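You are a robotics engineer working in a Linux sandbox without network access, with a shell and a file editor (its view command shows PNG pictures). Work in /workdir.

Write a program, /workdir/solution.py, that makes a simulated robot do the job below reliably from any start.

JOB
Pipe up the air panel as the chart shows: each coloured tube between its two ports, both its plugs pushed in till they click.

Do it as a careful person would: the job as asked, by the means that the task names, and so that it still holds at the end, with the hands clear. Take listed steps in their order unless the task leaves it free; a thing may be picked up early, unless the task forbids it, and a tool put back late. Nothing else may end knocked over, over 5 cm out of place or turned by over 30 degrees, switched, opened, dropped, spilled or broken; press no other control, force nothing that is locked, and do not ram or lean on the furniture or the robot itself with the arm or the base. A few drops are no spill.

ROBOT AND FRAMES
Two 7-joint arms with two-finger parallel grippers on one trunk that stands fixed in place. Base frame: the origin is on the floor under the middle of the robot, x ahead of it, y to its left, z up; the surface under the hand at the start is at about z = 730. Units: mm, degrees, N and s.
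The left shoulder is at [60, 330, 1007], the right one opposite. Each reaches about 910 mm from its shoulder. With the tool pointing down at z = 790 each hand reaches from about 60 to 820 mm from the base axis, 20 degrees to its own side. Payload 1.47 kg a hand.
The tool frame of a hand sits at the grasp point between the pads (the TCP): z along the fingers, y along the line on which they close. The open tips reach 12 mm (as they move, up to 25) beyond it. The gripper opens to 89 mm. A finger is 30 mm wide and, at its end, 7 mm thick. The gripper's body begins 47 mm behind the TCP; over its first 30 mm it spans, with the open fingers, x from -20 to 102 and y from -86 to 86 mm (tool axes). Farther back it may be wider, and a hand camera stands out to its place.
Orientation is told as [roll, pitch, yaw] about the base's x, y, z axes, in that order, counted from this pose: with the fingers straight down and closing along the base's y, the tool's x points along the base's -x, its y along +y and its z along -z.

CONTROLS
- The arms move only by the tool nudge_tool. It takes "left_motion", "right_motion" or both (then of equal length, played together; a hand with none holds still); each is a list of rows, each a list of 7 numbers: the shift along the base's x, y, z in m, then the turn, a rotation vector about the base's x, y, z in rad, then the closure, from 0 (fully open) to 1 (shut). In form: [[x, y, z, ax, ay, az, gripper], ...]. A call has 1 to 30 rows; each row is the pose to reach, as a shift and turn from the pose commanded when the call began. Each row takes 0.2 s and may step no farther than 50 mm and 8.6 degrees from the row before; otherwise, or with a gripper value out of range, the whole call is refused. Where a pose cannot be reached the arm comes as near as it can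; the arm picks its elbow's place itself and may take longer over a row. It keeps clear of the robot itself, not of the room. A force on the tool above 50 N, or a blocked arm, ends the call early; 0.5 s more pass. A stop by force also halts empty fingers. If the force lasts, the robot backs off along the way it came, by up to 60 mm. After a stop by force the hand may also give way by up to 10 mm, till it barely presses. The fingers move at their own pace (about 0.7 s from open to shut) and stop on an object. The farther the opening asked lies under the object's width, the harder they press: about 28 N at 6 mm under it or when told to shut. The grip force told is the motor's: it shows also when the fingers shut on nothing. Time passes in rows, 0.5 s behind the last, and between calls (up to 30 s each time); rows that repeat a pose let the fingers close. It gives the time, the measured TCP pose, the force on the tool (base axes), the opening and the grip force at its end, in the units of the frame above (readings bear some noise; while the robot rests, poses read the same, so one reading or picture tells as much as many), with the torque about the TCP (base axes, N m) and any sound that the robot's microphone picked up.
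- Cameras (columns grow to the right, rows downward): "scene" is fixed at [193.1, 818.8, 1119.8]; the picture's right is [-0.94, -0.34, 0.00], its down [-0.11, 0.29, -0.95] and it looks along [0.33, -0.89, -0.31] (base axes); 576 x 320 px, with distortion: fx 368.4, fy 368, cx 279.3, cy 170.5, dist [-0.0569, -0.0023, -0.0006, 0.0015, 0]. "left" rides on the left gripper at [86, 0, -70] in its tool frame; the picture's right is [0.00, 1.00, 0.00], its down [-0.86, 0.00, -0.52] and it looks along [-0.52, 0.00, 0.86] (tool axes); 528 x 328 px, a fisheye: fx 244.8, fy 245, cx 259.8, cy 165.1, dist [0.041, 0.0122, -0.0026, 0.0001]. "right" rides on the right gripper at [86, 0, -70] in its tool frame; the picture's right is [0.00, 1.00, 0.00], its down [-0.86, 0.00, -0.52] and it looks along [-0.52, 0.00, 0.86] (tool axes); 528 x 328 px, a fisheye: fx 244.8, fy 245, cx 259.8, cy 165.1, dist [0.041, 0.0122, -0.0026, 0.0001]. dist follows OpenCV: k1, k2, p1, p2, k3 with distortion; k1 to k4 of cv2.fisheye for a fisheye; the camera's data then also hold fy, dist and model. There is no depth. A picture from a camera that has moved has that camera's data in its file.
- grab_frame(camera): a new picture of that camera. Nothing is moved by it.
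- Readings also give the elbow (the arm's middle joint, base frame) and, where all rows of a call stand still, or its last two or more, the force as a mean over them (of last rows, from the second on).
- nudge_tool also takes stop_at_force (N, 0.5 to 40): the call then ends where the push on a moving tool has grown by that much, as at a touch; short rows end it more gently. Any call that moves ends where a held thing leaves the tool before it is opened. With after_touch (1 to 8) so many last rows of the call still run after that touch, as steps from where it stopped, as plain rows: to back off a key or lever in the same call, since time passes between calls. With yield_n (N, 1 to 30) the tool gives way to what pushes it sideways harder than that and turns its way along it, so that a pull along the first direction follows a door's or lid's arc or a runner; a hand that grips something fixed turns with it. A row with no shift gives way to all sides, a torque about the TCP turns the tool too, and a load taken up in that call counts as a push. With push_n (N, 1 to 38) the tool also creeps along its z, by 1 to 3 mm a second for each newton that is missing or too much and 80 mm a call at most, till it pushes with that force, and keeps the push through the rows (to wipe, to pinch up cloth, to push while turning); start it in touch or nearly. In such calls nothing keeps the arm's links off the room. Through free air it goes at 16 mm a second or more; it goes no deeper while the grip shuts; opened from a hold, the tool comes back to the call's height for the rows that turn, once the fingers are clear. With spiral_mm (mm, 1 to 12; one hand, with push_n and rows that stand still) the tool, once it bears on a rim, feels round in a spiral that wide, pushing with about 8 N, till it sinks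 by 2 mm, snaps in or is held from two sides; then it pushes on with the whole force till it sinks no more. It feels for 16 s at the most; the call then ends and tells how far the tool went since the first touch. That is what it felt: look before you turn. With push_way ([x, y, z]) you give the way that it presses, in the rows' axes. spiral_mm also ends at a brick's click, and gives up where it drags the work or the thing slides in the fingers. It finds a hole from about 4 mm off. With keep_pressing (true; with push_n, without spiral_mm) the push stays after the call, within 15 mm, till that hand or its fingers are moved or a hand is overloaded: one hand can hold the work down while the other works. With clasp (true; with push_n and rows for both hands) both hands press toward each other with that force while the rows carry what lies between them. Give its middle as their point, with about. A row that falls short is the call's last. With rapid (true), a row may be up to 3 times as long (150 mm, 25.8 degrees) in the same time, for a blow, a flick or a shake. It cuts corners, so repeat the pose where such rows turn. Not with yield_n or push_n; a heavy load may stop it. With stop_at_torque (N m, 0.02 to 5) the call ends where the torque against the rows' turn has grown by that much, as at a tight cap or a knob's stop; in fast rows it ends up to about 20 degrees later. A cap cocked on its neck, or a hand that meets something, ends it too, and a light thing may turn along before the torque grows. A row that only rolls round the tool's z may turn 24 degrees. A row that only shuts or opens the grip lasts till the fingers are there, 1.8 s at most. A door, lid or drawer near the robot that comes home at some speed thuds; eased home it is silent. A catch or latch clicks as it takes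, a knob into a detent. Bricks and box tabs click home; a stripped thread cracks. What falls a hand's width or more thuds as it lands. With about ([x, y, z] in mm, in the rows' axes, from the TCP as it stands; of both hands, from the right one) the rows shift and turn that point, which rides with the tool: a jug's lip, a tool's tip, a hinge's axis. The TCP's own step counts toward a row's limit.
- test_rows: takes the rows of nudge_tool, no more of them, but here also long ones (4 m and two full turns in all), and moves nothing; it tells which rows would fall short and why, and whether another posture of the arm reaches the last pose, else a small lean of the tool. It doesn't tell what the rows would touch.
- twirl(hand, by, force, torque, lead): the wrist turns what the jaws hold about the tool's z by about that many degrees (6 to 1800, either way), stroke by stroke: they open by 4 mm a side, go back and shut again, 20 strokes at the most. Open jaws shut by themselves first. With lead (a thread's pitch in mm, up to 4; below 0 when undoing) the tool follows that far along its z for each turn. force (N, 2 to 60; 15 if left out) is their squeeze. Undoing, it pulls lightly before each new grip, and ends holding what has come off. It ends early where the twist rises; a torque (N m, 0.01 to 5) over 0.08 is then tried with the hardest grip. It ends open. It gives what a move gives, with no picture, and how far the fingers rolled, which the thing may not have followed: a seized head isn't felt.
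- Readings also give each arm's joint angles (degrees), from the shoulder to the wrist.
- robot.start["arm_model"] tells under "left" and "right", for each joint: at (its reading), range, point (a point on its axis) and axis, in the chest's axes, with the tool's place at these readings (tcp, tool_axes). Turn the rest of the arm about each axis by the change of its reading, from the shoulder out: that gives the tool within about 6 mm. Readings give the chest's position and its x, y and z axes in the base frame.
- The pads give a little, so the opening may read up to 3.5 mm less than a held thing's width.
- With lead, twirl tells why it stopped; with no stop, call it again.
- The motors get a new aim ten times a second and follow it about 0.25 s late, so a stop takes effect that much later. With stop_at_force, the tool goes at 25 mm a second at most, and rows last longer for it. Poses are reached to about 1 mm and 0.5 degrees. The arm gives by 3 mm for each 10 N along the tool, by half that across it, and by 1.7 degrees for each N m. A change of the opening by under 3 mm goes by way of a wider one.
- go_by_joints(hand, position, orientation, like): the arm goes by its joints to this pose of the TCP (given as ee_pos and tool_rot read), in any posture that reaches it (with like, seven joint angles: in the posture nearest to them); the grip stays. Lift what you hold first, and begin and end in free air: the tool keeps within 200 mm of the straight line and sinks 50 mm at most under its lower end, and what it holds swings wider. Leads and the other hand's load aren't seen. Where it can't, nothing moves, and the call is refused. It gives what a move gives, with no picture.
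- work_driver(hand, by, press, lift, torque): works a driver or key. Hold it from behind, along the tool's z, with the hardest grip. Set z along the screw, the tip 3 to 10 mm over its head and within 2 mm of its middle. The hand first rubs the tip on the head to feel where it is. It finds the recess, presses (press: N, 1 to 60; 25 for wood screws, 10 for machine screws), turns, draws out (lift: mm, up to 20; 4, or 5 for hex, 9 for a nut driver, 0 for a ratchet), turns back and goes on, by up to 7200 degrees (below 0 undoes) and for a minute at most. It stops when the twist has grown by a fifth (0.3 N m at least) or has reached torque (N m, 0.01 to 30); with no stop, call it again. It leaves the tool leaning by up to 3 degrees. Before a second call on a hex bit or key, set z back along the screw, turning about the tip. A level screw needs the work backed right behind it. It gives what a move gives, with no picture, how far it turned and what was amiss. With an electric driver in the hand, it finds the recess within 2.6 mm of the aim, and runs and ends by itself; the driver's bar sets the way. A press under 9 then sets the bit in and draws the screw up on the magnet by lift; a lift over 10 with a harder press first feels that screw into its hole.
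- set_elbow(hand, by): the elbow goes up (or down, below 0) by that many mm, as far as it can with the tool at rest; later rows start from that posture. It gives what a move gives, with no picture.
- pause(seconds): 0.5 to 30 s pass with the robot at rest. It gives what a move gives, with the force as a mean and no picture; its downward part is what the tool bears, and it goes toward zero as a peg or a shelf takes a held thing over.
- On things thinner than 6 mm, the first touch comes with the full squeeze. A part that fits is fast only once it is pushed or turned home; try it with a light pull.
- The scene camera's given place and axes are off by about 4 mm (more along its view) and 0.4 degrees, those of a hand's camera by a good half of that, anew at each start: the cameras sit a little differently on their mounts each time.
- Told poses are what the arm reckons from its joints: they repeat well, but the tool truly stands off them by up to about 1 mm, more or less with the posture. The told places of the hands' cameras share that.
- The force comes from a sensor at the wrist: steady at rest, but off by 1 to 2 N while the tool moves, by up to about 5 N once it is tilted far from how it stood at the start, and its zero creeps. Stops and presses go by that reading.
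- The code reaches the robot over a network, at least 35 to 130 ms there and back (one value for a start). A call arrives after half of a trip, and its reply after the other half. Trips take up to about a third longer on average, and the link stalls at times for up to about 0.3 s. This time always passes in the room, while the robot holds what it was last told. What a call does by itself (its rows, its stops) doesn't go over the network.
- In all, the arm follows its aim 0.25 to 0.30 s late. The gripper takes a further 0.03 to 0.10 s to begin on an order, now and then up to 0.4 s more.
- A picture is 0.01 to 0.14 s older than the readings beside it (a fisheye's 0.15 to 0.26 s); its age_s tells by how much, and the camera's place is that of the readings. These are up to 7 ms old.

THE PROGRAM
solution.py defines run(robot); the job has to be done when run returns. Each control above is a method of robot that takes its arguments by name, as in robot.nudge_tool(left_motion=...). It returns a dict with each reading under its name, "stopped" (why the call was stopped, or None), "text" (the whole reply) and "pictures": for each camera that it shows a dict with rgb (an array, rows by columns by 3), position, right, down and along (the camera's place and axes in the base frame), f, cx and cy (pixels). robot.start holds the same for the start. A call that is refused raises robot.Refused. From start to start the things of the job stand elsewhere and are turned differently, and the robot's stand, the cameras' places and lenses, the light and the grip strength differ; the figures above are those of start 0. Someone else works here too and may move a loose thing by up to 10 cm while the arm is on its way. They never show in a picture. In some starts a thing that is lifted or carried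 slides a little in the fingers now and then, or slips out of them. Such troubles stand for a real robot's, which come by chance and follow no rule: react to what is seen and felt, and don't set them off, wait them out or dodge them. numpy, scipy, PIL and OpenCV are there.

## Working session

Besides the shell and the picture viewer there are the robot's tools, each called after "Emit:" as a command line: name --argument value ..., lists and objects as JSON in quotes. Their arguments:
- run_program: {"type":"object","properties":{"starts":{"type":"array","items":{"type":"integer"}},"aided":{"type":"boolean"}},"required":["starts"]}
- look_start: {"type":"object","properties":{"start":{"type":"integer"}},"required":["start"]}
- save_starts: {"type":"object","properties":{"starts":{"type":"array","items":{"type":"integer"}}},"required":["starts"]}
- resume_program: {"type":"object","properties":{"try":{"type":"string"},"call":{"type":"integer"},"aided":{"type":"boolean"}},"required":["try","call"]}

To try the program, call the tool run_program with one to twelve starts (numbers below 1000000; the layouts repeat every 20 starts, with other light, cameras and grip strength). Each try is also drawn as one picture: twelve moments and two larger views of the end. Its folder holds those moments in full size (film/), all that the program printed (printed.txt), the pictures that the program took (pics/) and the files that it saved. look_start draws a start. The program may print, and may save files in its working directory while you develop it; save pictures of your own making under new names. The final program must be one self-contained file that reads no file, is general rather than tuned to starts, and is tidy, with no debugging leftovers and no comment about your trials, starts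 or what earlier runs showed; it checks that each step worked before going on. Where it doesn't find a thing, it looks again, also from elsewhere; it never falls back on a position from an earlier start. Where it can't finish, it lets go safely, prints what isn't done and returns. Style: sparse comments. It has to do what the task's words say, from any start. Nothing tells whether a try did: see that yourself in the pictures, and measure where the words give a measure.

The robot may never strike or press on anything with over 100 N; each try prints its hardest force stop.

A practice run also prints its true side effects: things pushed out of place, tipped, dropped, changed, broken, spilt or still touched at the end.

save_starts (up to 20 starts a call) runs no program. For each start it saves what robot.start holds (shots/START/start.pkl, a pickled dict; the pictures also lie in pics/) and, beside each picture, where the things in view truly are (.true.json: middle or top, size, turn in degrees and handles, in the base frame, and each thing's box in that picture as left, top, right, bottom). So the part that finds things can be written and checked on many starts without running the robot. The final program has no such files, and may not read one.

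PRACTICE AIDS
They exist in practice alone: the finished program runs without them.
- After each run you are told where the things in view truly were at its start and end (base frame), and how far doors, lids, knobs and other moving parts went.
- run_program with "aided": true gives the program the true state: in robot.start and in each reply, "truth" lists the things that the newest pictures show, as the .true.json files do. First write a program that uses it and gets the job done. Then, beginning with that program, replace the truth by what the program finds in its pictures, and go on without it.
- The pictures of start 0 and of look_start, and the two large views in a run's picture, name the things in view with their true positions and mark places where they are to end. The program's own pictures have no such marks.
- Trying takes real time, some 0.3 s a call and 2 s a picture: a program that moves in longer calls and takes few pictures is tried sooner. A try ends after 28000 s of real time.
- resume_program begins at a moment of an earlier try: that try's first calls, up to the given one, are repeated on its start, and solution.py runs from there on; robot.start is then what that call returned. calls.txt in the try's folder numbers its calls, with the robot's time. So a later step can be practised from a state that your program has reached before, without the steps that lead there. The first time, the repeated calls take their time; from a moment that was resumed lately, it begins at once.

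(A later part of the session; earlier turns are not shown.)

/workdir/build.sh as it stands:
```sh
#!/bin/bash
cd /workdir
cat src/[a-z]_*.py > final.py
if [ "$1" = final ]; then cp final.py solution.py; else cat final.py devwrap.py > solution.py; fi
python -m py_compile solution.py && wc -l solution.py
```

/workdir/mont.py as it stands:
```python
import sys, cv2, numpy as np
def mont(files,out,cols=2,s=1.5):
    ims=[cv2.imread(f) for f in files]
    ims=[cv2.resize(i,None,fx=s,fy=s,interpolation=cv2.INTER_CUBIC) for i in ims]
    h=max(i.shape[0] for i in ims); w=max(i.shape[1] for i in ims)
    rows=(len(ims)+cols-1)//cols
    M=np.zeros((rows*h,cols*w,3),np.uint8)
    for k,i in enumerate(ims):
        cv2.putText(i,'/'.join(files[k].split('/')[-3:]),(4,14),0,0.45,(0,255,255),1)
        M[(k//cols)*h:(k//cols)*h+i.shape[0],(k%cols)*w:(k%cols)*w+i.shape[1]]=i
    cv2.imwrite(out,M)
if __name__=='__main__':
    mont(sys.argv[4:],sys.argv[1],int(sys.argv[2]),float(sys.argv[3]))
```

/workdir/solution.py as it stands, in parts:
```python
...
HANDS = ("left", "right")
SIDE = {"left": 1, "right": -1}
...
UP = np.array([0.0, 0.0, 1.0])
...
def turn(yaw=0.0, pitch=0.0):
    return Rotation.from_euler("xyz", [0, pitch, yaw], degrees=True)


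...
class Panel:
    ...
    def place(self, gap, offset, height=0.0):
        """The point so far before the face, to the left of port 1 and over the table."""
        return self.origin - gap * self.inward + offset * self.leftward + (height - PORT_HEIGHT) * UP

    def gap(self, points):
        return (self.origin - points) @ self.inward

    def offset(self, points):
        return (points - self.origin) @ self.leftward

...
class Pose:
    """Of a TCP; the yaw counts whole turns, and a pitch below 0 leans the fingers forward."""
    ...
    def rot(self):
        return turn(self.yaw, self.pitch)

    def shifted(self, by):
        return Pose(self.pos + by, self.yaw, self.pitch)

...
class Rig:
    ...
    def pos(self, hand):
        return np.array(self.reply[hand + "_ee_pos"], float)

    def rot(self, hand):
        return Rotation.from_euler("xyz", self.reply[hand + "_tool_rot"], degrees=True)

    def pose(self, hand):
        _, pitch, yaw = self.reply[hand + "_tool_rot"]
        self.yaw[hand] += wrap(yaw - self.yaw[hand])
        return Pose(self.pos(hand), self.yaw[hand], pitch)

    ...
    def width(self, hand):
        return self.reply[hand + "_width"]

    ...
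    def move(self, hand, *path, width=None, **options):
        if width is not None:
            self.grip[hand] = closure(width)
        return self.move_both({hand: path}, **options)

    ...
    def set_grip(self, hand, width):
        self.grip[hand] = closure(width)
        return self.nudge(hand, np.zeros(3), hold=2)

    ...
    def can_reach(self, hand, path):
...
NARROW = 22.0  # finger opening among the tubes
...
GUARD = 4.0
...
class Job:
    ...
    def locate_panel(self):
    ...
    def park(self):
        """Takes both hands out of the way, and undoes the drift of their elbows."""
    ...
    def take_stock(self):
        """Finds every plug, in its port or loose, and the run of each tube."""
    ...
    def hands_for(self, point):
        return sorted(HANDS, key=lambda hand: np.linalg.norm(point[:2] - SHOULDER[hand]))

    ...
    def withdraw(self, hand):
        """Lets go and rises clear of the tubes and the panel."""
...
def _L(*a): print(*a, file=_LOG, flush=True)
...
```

Emit:
run_program --starts '[0,2,8,17]' --aided true

```text
start 0: the program ran to its end; ended at 206 s after 94 calls; force stops 0; side effects: none; picture: runs/010_start0/film.png
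truly, at the start (base frame, mm): blue air tube middle [421.0, 26.0, 735.0]; blue plug middle [547.0, 61.0, 736.0], turned -92.0 degrees; blue plug middle [551.0, -22.0, 737.0], turned -92.0 degrees; red air tube middle [456.0, -377.0, 733.0]; red plug middle [556.0, -286.0, 736.0], turned -67.0 degrees; red plug middle [591.0, -369.0, 736.0], turned -67.0 degrees; yellow air tube middle [310.0, 295.0, 730.0]; yellow plug middle [430.0, 355.0, 736.0], turned -82.0 degrees; yellow plug middle [442.0, 267.0, 736.0], turned -82.0 degrees; green air tube middle [458.0, 32.0, 734.0]; green plug middle [561.0, 123.0, 736.0], turned -67.0 degrees; green plug middle [591.0, 37.0, 736.0], turned -68.0 degrees; black air tube middle [421.0, -186.0, 733.0]; black plug middle [501.0, -77.0, 736.0], turned -56.0 degrees; black plug middle [551.0, -152.0, 736.0], turned -56.0 degrees
truly, at the end (base frame, mm): blue air tube middle [356.0, 57.0, 733.0]; blue plug middle [502.0, 69.0, 737.0], turned -105.0 degrees; blue plug middle [453.0, -21.0, 737.0], turned -101.0 degrees; red air tube middle [456.0, -377.0, 733.0]; red plug middle [556.0, -286.0, 736.0], turned -67.0 degrees; red plug middle [591.0, -369.0, 736.0], turned -67.0 degrees; yellow air tube middle [310.0, 295.0, 730.0]; yellow plug middle [430.0, 355.0, 736.0], turned -82.0 degrees; yellow plug middle [442.0, 267.0, 736.0], turned -82.0 degrees; green air tube middle [384.0, 159.0, 734.0]; green plug middle [418.0, 142.0, 737.0], turned -177.0 degrees; green plug middle [538.0, 143.0, 737.0], turned -80.0 degrees; black air tube middle [410.0, -162.0, 733.0]; black plug middle [536.0, -110.0, 737.0], turned -92.0 degrees; black plug middle [537.0, -212.0, 737.0], turned -87.0 degrees

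start 2: the program ran to its end; ended at 121 s after 78 calls; force stops 0; side effects: none; picture: runs/010_start2/film.png
truly, at the start (base frame, mm): blue air tube middle [393.0, -11.0, 736.0]; blue plug middle [527.0, -15.0, 736.0], turned -113.0 degrees; blue plug middle [492.0, -98.0, 736.0], turned -113.0 degrees; red air tube middle [269.0, -387.0, 731.0]; red plug middle [381.0, -312.0, 736.0], turned -76.0 degrees; red plug middle [403.0, -398.0, 736.0], turned -76.0 degrees; yellow air tube middle [362.0, 148.0, 733.0]; yellow plug middle [479.0, 202.0, 736.0], turned -83.0 degrees; yellow plug middle [498.0, 114.0, 736.0], turned -83.0 degrees; green air tube middle [307.0, 27.0, 733.0]; green plug middle [392.0, 145.0, 737.0], turned -54.0 degrees; green plug middle [446.0, 26.0, 736.0], turned -68.0 degrees; black air tube middle [323.0, -203.0, 733.0]; black plug middle [454.0, -169.0, 736.0], turned -95.0 degrees; black plug middle [446.0, -259.0, 736.0], turned -95.0 degrees
truly, at the end (base frame, mm): blue air tube middle [393.0, -11.0, 736.0]; blue plug middle [527.0, -15.0, 736.0], turned -113.0 degrees; blue plug middle [492.0, -98.0, 736.0], turned -113.0 degrees; red air tube middle [269.0, -387.0, 731.0]; red plug middle [381.0, -312.0, 736.0], turned -76.0 degrees; red plug middle [403.0, -398.0, 736.0], turned -76.0 degrees; yellow air tube middle [362.0, 148.0, 733.0]; yellow plug middle [479.0, 202.0, 736.0], turned -83.0 degrees; yellow plug middle [498.0, 114.0, 736.0], turned -83.0 degrees; green air tube middle [307.0, 27.0, 733.0]; green plug middle [392.0, 145.0, 737.0], turned -54.0 degrees; green plug middle [446.0, 26.0, 736.0], turned -68.0 degrees; black air tube middle [337.0, -223.0, 733.0]; black plug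 middle [402.0, -137.0, 737.0], turned -80.0 degrees; black plug middle [505.0, -231.0, 737.0], turned -83.0 degrees

start 8: the program ran to its end; ended at 214 s after 95 calls; force stops 0; side effects: none; picture: runs/010_start8/film.png
truly, at the start (base frame, mm): blue air tube middle [443.0, 143.0, 734.0]; blue plug middle [552.0, 221.0, 736.0], turned -72.0 degrees; blue plug middle [579.0, 134.0, 736.0], turned -73.0 degrees; red air tube middle [460.0, -88.0, 733.0]; red plug middle [591.0, -119.0, 736.0], turned -123.0 degrees; red plug middle [543.0, -195.0, 736.0], turned -123.0 degrees; yellow air tube middle [439.0, 442.0, 733.0]; yellow plug middle [521.0, 550.0, 736.0], turned -57.0 degrees; yellow plug middle [570.0, 475.0, 736.0], turned -57.0 degrees; green air tube middle [408.0, 298.0, 733.0]; green plug middle [523.0, 368.0, 736.0], turned -79.0 degrees; green plug middle [541.0, 279.0, 736.0], turned -79.0 degrees; black air tube middle [407.0, 61.0, 734.0]; black plug middle [541.0, 80.0, 737.0], turned -102.0 degrees; black plug middle [523.0, -9.0, 736.0], turned -103.0 degrees
truly, at the end (base frame, mm): blue air tube middle [389.0, 216.0, 739.0]; blue plug middle [325.0, 284.0, 737.0], turned -106.0 degrees; blue plug middle [525.0, 214.0, 737.0], turned 86.0 degrees; red air tube middle [457.0, -89.0, 733.0]; red plug middle [588.0, -117.0, 737.0], turned -120.0 degrees; red plug middle [543.0, -195.0, 737.0], turned -123.0 degrees; yellow air tube middle [439.0, 442.0, 733.0]; yellow plug middle [521.0, 550.0, 736.0], turned -57.0 degrees; yellow plug middle [570.0, 475.0, 736.0], turned -57.0 degrees; green air tube middle [382.0, 311.0, 733.0]; green plug middle [521.0, 348.0, 737.0], turned -93.0 degrees; green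 plug middle [495.0, 252.0, 737.0], turned -90.0 degrees; black air tube middle [385.0, 39.0, 733.0]; black plug middle [541.0, 59.0, 737.0], turned -95.0 degrees; black plug middle [474.0, -36.0, 737.0], turned -97.0 degrees

start 17: the program ran to its end; ended at 220 s after 98 calls; force stops 0; side effects: none; picture: runs/010_start17/film.png
truly, at the start (base frame, mm): blue air tube middle [422.0, 44.0, 734.0]; blue plug middle [510.0, 147.0, 736.0], turned -59.0 degrees; blue plug middle [555.0, 69.0, 736.0], turned -64.0 degrees; red air tube middle [385.0, -103.0, 734.0]; red plug middle [514.0, -62.0, 736.0], turned -93.0 degrees; red plug middle [511.0, -152.0, 736.0], turned -92.0 degrees; yellow air tube middle [437.0, 511.0, 733.0]; yellow plug middle [570.0, 484.0, 736.0], turned -121.0 degrees; yellow plug middle [523.0, 406.0, 736.0], turned -121.0 degrees; green air tube middle [322.0, 107.0, 731.0]; green plug middle [437.0, 177.0, 736.0], turned -78.0 degrees; green plug middle [456.0, 91.0, 737.0], turned -78.0 degrees; black air tube middle [452.0, -41.0, 734.0]; black plug middle [589.0, -28.0, 736.0], turned -105.0 degrees; black plug middle [564.0, -114.0, 736.0], turned -102.0 degrees
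truly, at the end (base frame, mm): blue air tube middle [407.0, 314.0, 734.0]; blue plug middle [545.0, 342.0, 737.0], turned -89.0 degrees; blue plug middle [431.0, 408.0, 737.0], turned -2.0 degrees; red air tube middle [369.0, -114.0, 733.0]; red plug middle [479.0, -82.0, 737.0], turned -101.0 degrees; red plug middle [512.0, -149.0, 737.0], turned -92.0 degrees; yellow air tube middle [437.0, 511.0, 733.0]; yellow plug middle [570.0, 484.0, 736.0], turned -121.0 degrees; yellow plug middle [523.0, 406.0, 736.0], turned -121.0 degrees; green air tube middle [395.0, -291.0, 733.0]; green plug middle [366.0, -166.0, 737.0], turned -47.0 degrees; green plug middle [587.0, -270.0, 737.0], turned -82.0 degrees; black air tube middle [410.0, 29.0, 733.0]; black plug middle [536.0, 80.0, 737.0], turned -93.0 degrees; black plug middle [537.0, -23.0, 737.0], turned -88.0 degrees
```

```bash
cd /workdir; grep -E "HOIST|no hoist|stopped|SHORT|REFUS|END|test|heard|thud" runs/010_start*/log.txt | cut -c6-230 | head -50; head -30 runs/010_start0/log.txt | cut -c1-170; python mont.py v/a.png 2 1 runs/010_start{0,8,17}/top*.png; python mont.py v/b.png 3 1 runs/010_start{0,8}/pics/*scene.png
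```

```text
010_start0/log.txt:HOIST green left s=231/415 pinch ([378.4  22.5 755. ] y82 p0) site o=160 g=80
010_start0/log.txt:HOIST blue left s=271/420 pinch ([329.9 113.1 755. ] y-15 p0) site o=240 g=80
010_start0/log.txt:    #49 t=92 l [329.3, 112.6, 758.9] [0.1, 0.0, -15.5] F [0.5, 0.2, 1.6] w 22.0 j [-45, 76, -118]  stopped in row 2 (left hand): the force on the tool changed by as much 
010_start0/log.txt:HOIST black right s=204/412 pinch ([ 347.7 -231.5  755. ] y-59 p0) site o=-160 g=80
010_start0/log.txt:END real 386 s
010_start17/log.txt:HOIST green right s=252/330 pinch ([329.7 154.9 754.4] y-157 p0) site o=-350 g=80
010_start17/log.txt:HOIST blue left s=207/417 pinch ([343.9   1.2 754.4] y129 p0) site o=190 g=80
010_start17/log.txt:    #52 t=112 l [344.0, 1.2, 755.0] [-0.2, -0.1, 129.1] F [0.1, 0.1, 0.6] w 21.7 j [-103, 153, -14]  stopped in row 2 (left hand): the force on the tool changed by as much 
010_start17/log.txt:HOIST black left s=210/415 pinch ([354.6 -28.8 754.4] y75 p0) site o=-70 g=80
010_start17/log.txt:    #77 t=170 l [354.2, -29.1, 755.2] [0.0, 0.0, 74.9] F [-0.2, -0.1, 0.6] w 21.7 j [-100, 152, -69]  stopped in row 2 (left hand): the force on the tool changed by as much 
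010_start17/log.txt:END real 472 s
010_start2/log.txt:      test right right hand would fall short: row 7 (row 7: the arm would meet the robot's body; short by 33.0 mm and 0.0 degrees; another posture of the arm reaches the last pose)
010_start2/log.txt:      test right right hand would fall short: row 8 (row 8: the arm would meet the robot's body; short by 51.0 mm and 0.0 degrees; another posture of the arm reaches the last pose)
010_start2/log.txt:      test right right hand would fall short: row 8 (row 8: the arm would meet the robot's body; short by 52.0 mm and 0.0 degrees; another posture of the arm reaches the last pose)
010_start2/log.txt:      test right right hand would fall short: row 11 (row 11: the arm would meet the robot's body; short by 22.0 mm and 0.0 degrees; another posture of the arm reaches the last pose)
010_start2/log.txt:      test right right hand would fall short: row 11 (row 11: the arm would meet the robot's body; short by 20.0 mm and 0.0 degrees; another posture of the arm reaches the last pose)
010_start2/log.txt:      test right right hand would fall short: row 11 (row 11: the arm would meet the robot's body; short by 22.0 mm and 0.0 degrees; another posture of the arm reaches the last pose)
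010_start2/log.txt:      test right right hand would fall short: row 11 (row 11: the arm would meet the robot's body; short by 35.0 mm and 0.0 degrees; another posture of the arm reaches the last pose)
010_start2/log.txt:      test right right hand would fall short: row 11 (row 11: the arm would meet the robot's body; short by 59.0 mm and 0.0 degrees; another posture of the arm reaches the last pose)
010_start2/log.txt:      test right right hand would fall short: row 11 (row 11: the arm would meet the robot's body; short by 59.0 mm and 0.0 degrees; another posture of the arm reaches the last pose)
010_start2/log.txt:no hoist green
010_start2/log.txt:      test left_ left hand would fall short: row 7 (row 7: the arm would meet the robot's body; short by 12.0 mm and 0.0 degrees; another posture of the arm reaches the last pose)
010_start2/log.txt:      test left_ left hand would fall short: row 6 (row 6: the arm would meet the robot's body; short by 35.0 mm and 0.0 degrees; another posture of the arm reaches the last pose)
010_start2/log.txt:      test left_ left hand would fall short: row 6 (row 6: the arm would meet the robot's body; short by 22.0 mm and 0.0 degrees; another posture of the arm reaches the last pose)
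010_start2/log.txt:      test left_ left hand would fall short: row 6 (row 6: the arm would meet the robot's body; short by 35.0 mm and 0.0 degrees; another posture of the arm reaches the last pose)
010_start2/log.txt:      test left_ left hand would fall short: row 6 (row 6: the arm would meet the robot's body; short by 34.0 mm and 0.0 degrees; another posture of the arm reaches the last pose)
010_start2/log.txt:      test left_ left hand would fall short: row 7 (row 7: the arm would meet the robot's body; short by 37.0 mm and 0.0 degrees; another posture of the arm reaches the last pose)
010_start2/log.txt:      test left_ left hand would fall short: row 7 (row 7: the arm would meet the robot's body; short by 36.0 mm and 0.0 degrees; another posture of the arm reaches the last pose)
010_start2/log.txt:      test left_ left hand would fall short: row 8 (row 8: the arm would meet the robot's body; short by 29.0 mm and 0.0 degrees; another posture of the arm reaches the last pose)
010_start2/log.txt:      test left_ left hand would fall short: row 8 (row 8: the arm would meet the robot's body; short by 31.0 mm and 0.0 degrees; another posture of the arm reaches the last pose)
010_start2/log.txt:      test left_ left hand would fall short: row 10 (row 10: the arm would meet the robot's body; short by 30.0 mm and 0.0 degrees; another posture of the arm reaches the last pose)
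010_start2/log.txt:no hoist blue
010_start2/log.txt:HOIST black right s=231/377 pinch ([ 278.5 -155.5  755.1] y-150 p0) site o=-160 g=80
010_start2/log.txt:    #58 t=66 r [278.7, -155.5, 755.2] [0.0, 0.0, -149.9] F [0.4, -0.3, 0.8] w 21.6 j [-103, 137, 18]  stopped in row 2 (right hand): the force on the tool changed by as muc 
010_start2/log.txt:END real 267 s
010_start8/log.txt:HOIST green left s=221/416 pinch ([329.5 269.2 755.2] y124 p0) site o=160 g=120
010_start8/log.txt:    #25 t=42 l [328.8, 268.9, 755.2] [0.0, -0.1, 123.6] F [-0.3, 0.2, 0.2] w 21.6 j [-127, 134, -31]  stopped in row 2 (left hand): the force on the tool changed by as much 
010_start8/log.txt:HOIST blue left s=233/419 pinch ([358.7 145.2 755.2] y74 p0) site o=110 g=80
010_start8/log.txt:    #50 t=100 l [358.9, 145.2, 755.4] [-0.2, -0.1, 74.5] F [-0.5, -0.3, 0.5] w 22.0 j [-98, 133, -85]  stopped in row 2 (left hand): the force on the tool changed by as much 
010_start8/log.txt:HOIST black left s=220/384 pinch ([329.2  25.5 755.2] y133 p0) site o=-120 g=80
010_start8/log.txt:    #75 t=161 l [329.7, 25.6, 755.2] [0.0, -0.1, 133.1] F [-0.5, -0.2, 0.9] w 21.6 j [-102, 152, -10]  stopped in row 2 (left hand): the force on the tool changed by as much 
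010_start8/log.txt:END real 456 s
    #2 t=6 l [370.2, 379.9, 980.1] [0.2, -9.9, 14.9] F [0.3, 0.8, 0.2] w 88.8 j [-125, 134, -132]   
    #3 t=11 r [370.1, -379.9, 980.1] [0.1, -9.9, -15.1] F [0.1, -0.6, -0.4] w 88.8 j [-125, 134, -131]   
  locate_panel -> True 
SURVEY 1 call 21 views 4 seated [] len [417, 449, 282, 415, 411]
HOIST green left s=231/415 pinch ([378.4  22.5 755. ] y82 p0) site o=160 g=80
    #23 t=34 l [379.0, 22.0, 816.7] [0.3, -0.1, 81.9] F [0.1, -0.1, 0.5] w 21.6 j [-95, 139, -63]   
    #24 t=35 l [378.4, 22.9, 780.0] [-0.4, 0.2, 81.9] F [0.3, 0.1, 0.2] w 21.6 j [-96, 141, -68]   
    #25 t=36 l [378.5, 22.4, 755.5] [0.2, 0.1, 82.0] F [0.2, 0.0, 0.4] w 21.6 j [-99, 144, -72]   
    #26 t=38 l [378.5, 22.4, 755.5] [0.2, 0.1, 81.9] F [0.1, -0.1, 0.2] w 3.2 j [-99, 144, -72]   
    #27 t=45 l [378.4, 22.1, 916.5] [0.2, 0.1, 81.9] F [-0.2, -0.2, 0.0] w 3.2 j [-88, 132, -52]   
    #29 t=52 l [377.9, 22.7, 1079.2] [-0.3, -0.1, 82.4] F [0.2, -0.2, -0.4] w 3.2 j [-90, 139, -47]   
    #31 t=56 l [578.5, 158.7, 1077.9] [0.0, -0.2, 89.8] F [-0.4, -0.2, -0.3] w 3.2 j [-117, 122, -83]   
    #34 t=66 l [407.6, 158.7, 858.8] [-0.1, 0.3, 90.2] F [0.0, -0.3, 0.1] w 3.2 j [-99, 125, -54]   
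    #35 t=69 l [314.4, 159.9, 770.0] [0.1, -0.2, 89.8] F [-0.3, -0.2, 0.3] w 3.2 j [-95, 125, -45]   
    #36 t=71 l [314.4, 159.9, 770.0] [0.1, -0.2, 89.8] F [-0.3, -0.1, 0.1] w 24.4 j [-95, 125, -45]   
    #37 t=73 l [314.1, 159.5, 879.2] [0.1, -0.2, 89.7] F [-0.2, 0.5, -0.2] w 24.4 j [-107, 140, -36]   
    #38 t=76 l [314.6, 159.7, 939.6] [-0.1, -0.2, 0.1] F [0.1, -0.2, 0.2] w 88.8 j [-90, 132, -114]   
SURVEY 2 call 45 views 4 seated [] len [419, 421, 278, 131, 413]
HOIST blue left s=271/420 pinch ([329.9 113.1 755. ] y-15 p0) site o=240 g=80
    #47 t=90 l [330.7, 112.8, 817.7] [0.1, 0.0, -15.0] F [0.0, -0.4, -0.2] w 21.6 j [-64, 100, -122]   
    #48 t=90 l [329.9, 113.6, 780.3] [0.1, 0.0, -15.5] F [-0.2, 0.0, 0.3] w 21.6 j [-54, 86, -121]   
    #49 t=92 l [329.3, 112.6, 758.9] [0.1, 0.0, -15.5] F [0.5, 0.2, 1.6] w 22.0 j [-45, 76, -118]  stopped in row 2 (left hand): the force on the tool changed by as much 
    #50 t=94 l [329.3, 112.7, 758.8] [0.1, 0.0, -15.5] F [0.1, 0.2, 0.0] w 0.0 j [-45, 76, -118]   
    #51 t=102 l [329.7, 113.9, 935.0] [0.1, 0.0, -15.5] F [0.3, -0.1, -0.2] w 0.0 j [-76, 123, -125]   
    #53 t=110 l [330.3, 112.6, 1114.0] [0.2, 0.0, -15.5] F [0.2, -0.2, -0.4] w 0.0 j [-74, 136, -128]   
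    #55 t=114 l [579.4, 239.1, 1113.8] [-0.4, 0.1, 90.5] F [0.2, 0.1, 0.1] w 0.0 j [-42, 67, -66]   
    #58 t=123 l [413.4, 238.3, 885.2] [0.2, -0.3, 90.0] F [0.4, 0.2, 0.1] w 0.0 j [-48, 61, -98]   
    #59 t=128 l [304.9, 239.7, 770.0] [0.0, 0.2, 90.0] F [0.3, -0.1, 0.0] w 0.0 j [-29, 60, -98]   
    #60 t=129 l [304.9, 239.7, 770.0] [0.0, 0.2, 90.0] F [0.4, -0.6, -0.3] w 24.0 j [-29, 60, -98]   
    #61 t=131 l [304.7, 240.3, 879.9] [-0.1, 0.3, 90.0] F [0.3, 0.1, 0.0] w 24.0 j [-20, 41, -97]   
```

View /workdir/v/a.png

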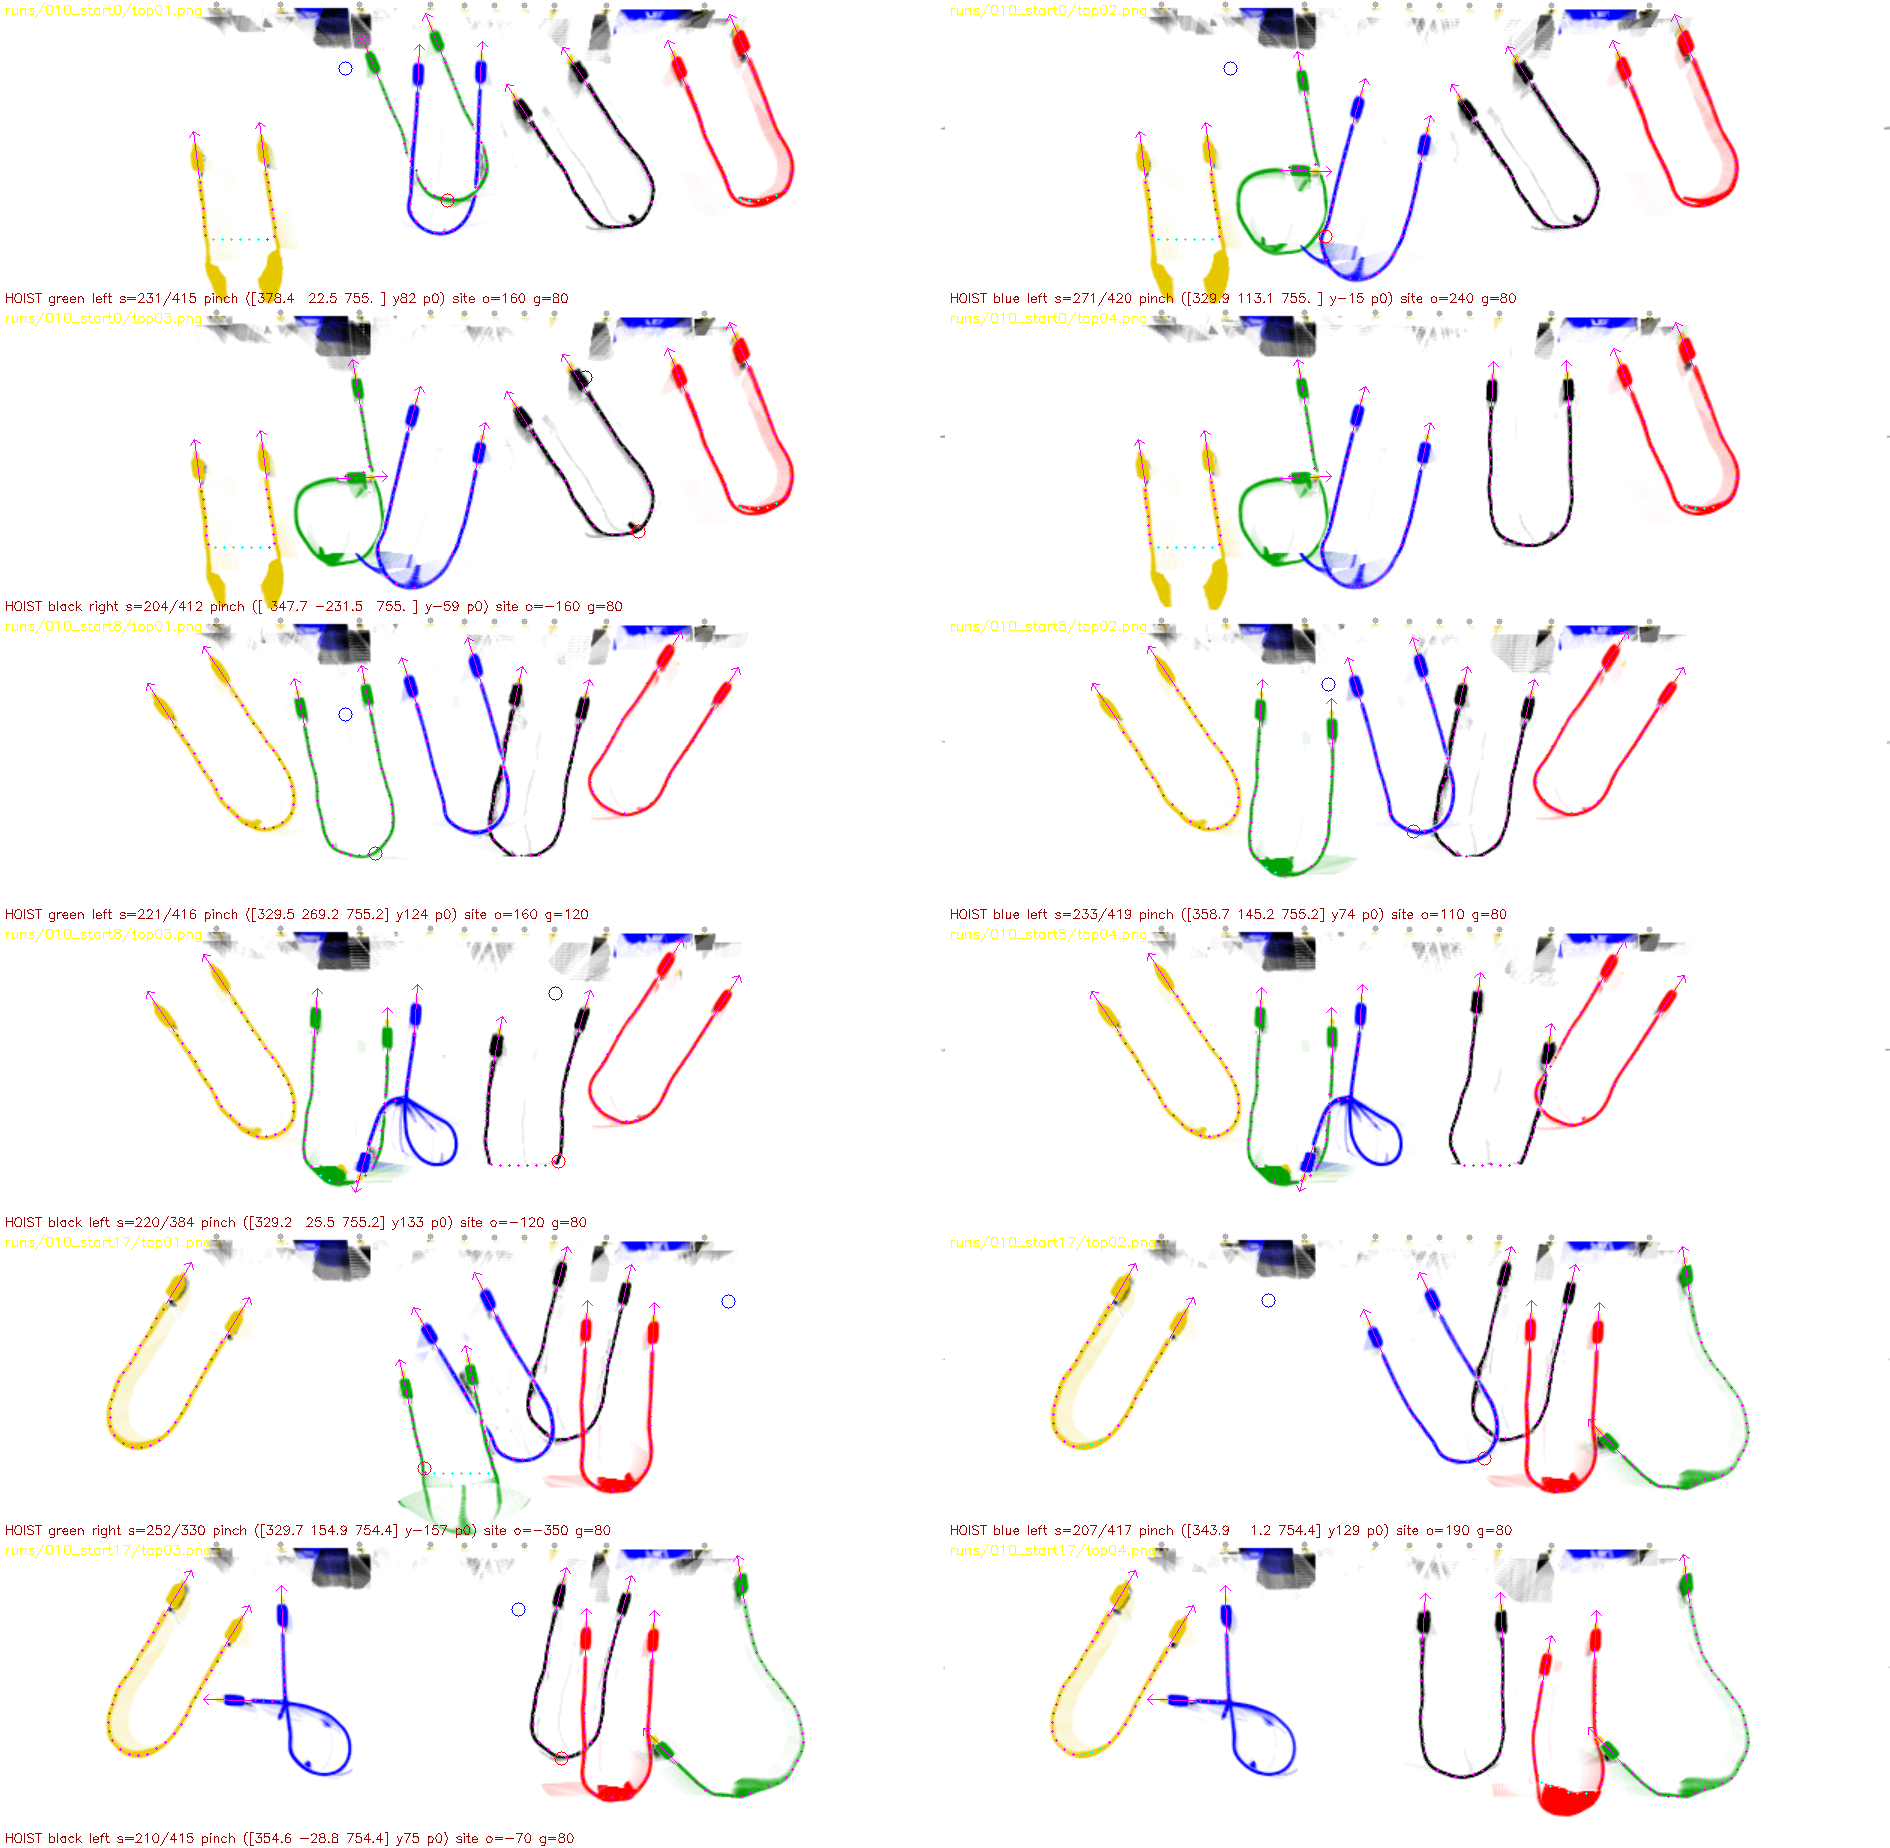

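View /workdir/v/b.png

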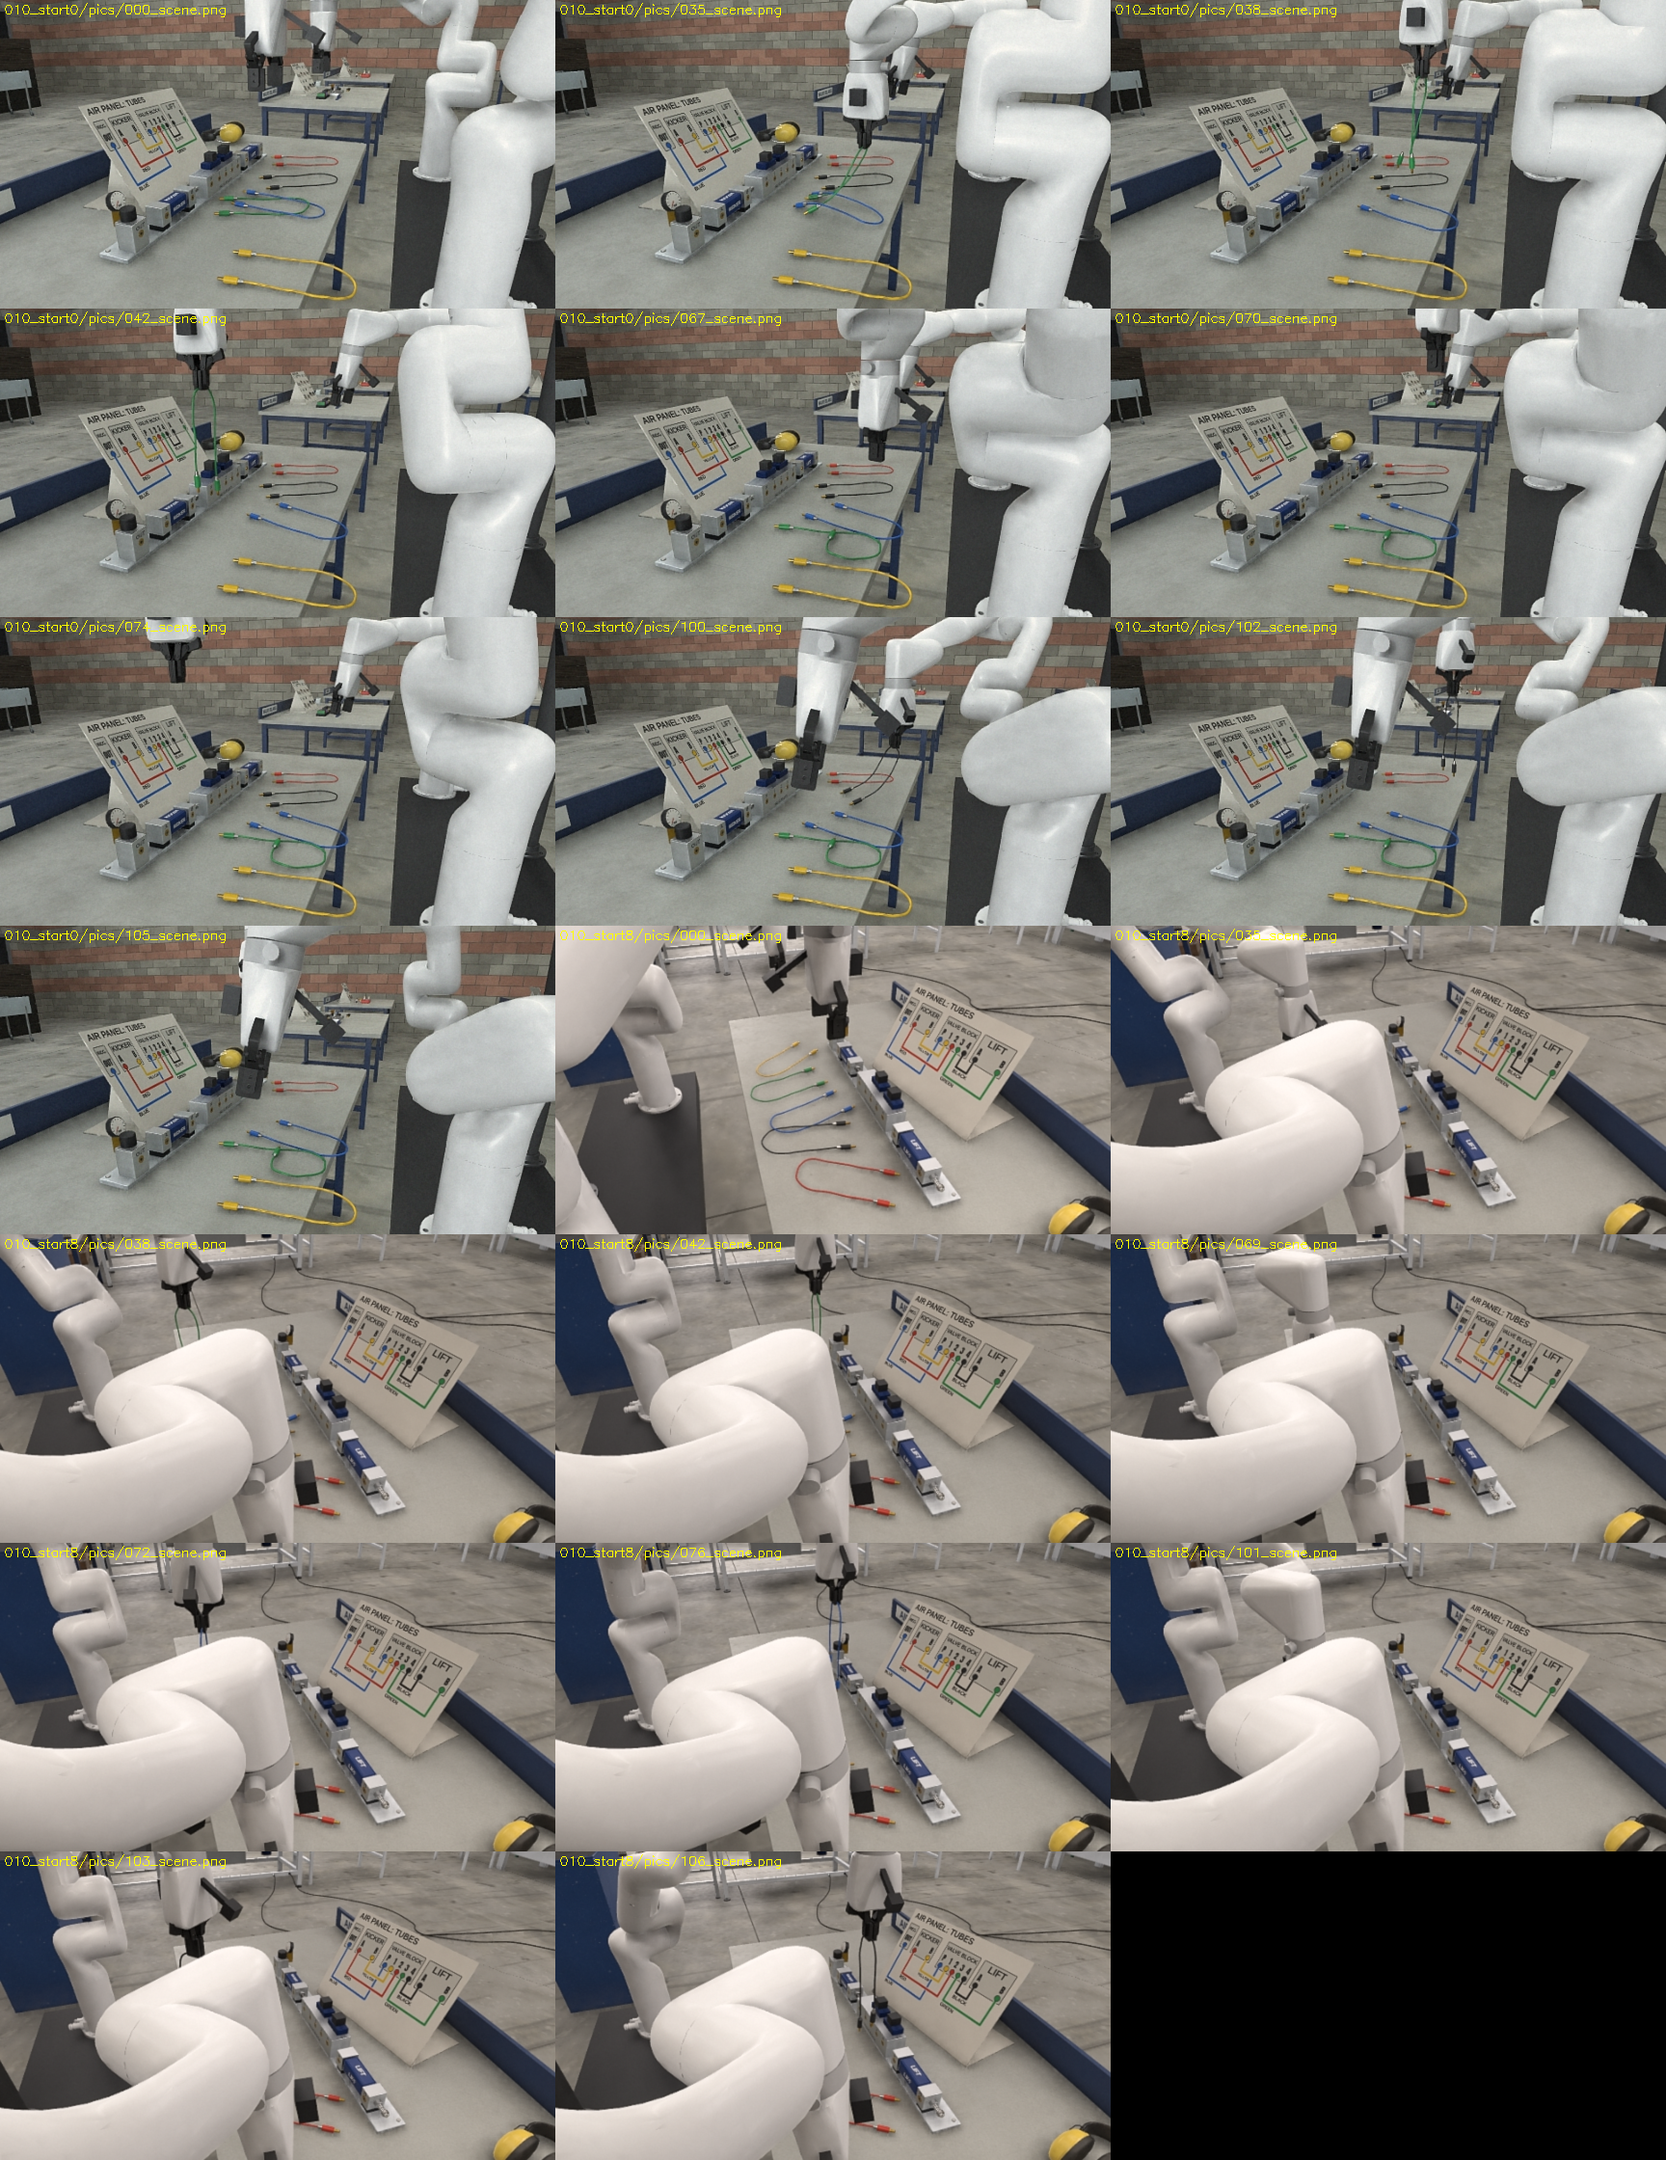

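```bash
cd /workdir && grep -h "stopped" runs/009*/log.txt | sed 's/.*stopped in row [0-9]* ([a-z]* hand)://' | cut -c1-40 | sort | uniq -c; grep -h -o "w [0-9.]* j \[[-0-9, ]*\] [a-z]* " runs/009*/log.txt | awk '{print $NF}' | grep -v ']' | sort | uniq -c
cat > exp3.py <<'E'

def _probe(self):
    rig = self.rig; hand = 'left'
    for z, yaw, lean in ((755, 0, 0), (755, 90, 0), (755, 150, 0), (755, 0, 20), (755, 90, 12), (900, 90, 0), (1080, 90, 0)):
        out = []
        for y in (-150, 0, 100, 200, 330, 450, 600):
            best = None
            for x in (320, 280, 250, 220, 190, 160):
                R = turn(0, lean) * turn(yaw); pos, back = rig.pos(hand), rig.rot(hand).inv()
                rows = [[*((np.array(p) - pos) / 1000).tolist(), *(r * back).as_rotvec().tolist(), 0.75] for p, r in (([400, y, 900], turn(yaw / 2)), ([x, y, max(z, 850)], R), ([x, y, z], R))]
                t = rig.robot._r.test_rows(left_motion=rows)['text']
                if 'every row' not in t: break
                best = x
            m = re.search(r'row \d+: ([^;]*);', t)
            out.append('%s(%s)' % (best, m.group(1)[-9:] if m else ''))
        _L('PROBE z', z, 'yaw', yaw, 'lean', lean, *out)
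def _land(self, colour, ds):
    rig, panel = self.rig, self.panel
    ends, run = self.tubes[colour]
    arc = np.r_[0, np.cumsum(np.linalg.norm(np.diff(run, axis=0), axis=1))]
    i = int(np.argmin(np.abs(arc - arc[-1] / 2 - ds)))
    t = run[i + 5] - run[i - 5]; ang = math.degrees(math.atan2(t[1], t[0]))
    hand = self.hands_for(run[i])[0]
    yaw = SIDE[hand] * (70 + ((ang * SIDE[hand] - 70 + 90) % 180 - 90))
    pinch = Pose(np.r_[run[i][:2], panel.table + 25.5], yaw)
    if not rig.can_reach(hand, [pinch.shifted(70 * UP), pinch]): return _L('cannot', colour)
    _L('PINCH', colour, hand, arc[i], arc[-1])
    rig.move(hand, pinch.shifted(130 * UP), pinch.shifted(62 * UP), width=NARROW)
    rig.move(hand, pinch.shifted(15 * UP))
    rig.move(hand, pinch, stop_at_force=GUARD)
    rig.set_grip(hand, 0)
    if rig.width(hand) < 1: return self.withdraw(hand)
    o = float(np.mean([panel.offset(p.centre) for p in ends]))
    leg = 210 + abs(ds) + 48 - 15
    other = [h for h in HANDS if h != hand][0]
    for n, (mode, stride, wait) in enumerate([('line', 10, 2), ('arc', 49, 0), ('arc', 49, 3), ('arc', 25, 3), ('flat', 49, 3), ('arc', 49, 1), ('flat', 49, 0), ('line', 49, 3)]):
        here = rig.pose(hand)
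        top = Pose(np.r_[here.pos[:2], panel.table + 25 + leg + 40], here.yaw)
        over = Pose(panel.place(45, o, 25 + leg + 40), 90 * SIDE[hand])
        start = over.shifted(-22 * UP); H = leg + 18; D = 275
        rig.move(hand, top, over, start, stride=20)
        if wait: rig.robot.pause(seconds=wait)
        if n == 0: rig.robot.grab_frame(camera='scene')
        if mode == 'line': path = [Pose(panel.place(45 + D, o, 25 + 12), over.yaw)]
        else:
            e = 2 if mode == 'arc' else 3
            us = np.linspace(0, 1, 200); P = np.array([panel.place(45 + D * u, o, 25 + 12 + (H - 12) * (1 - .25 * u - .75 * u ** e)) for u in us])
            a = np.r_[0, np.cumsum(np.linalg.norm(np.diff(P, axis=0), axis=1))]
            path = [Pose(P[np.searchsorted(a, s)], over.yaw) for s in np.arange(stride - 3, a[-1], stride - 3)] + [Pose(P[-1], over.yaw)]
        rig.move(hand, *path, stride=stride)
        tr = rig.robot.grab_frame(camera='scene')['truth']
        ps = [t for t in tr if t['name'] == colour + ' plug']
        _L('LAND', colour, ds, mode, stride, wait, [(int(panel.gap(np.array(t['centre']))), int(panel.offset(np.array(t['centre'])) - o), int((t['yaw'] + 180) % 180 - 90)) for t in ps])
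    self.withdraw(hand)
def _work(self):
    self.locate_panel()
    self.wiring = {'blue': (0, 3), 'red': (1, 5), 'yellow': (2, 4), 'green': (6, 9), 'black': (7, 8)}
    self.take_stock()
    if self.panel.origin[0] > 660: _probe(self)
    for c, ds in (('yellow', 0), ('red', 20)):
        if self.tubes[c] and abs(np.linalg.norm(np.diff(self.tubes[c][1], axis=0), axis=1).sum() - 420) < 40: _land(self, c, ds); self.park()
Job.work = _work
E
./build.sh && cat exp3.py >> solution.py && python -m py_compile solution.py
```

```text
     13  the force on the tool changed by as mu 
     44  the force on the tool changed by as muc
     19 snap
1125 solution.py
```

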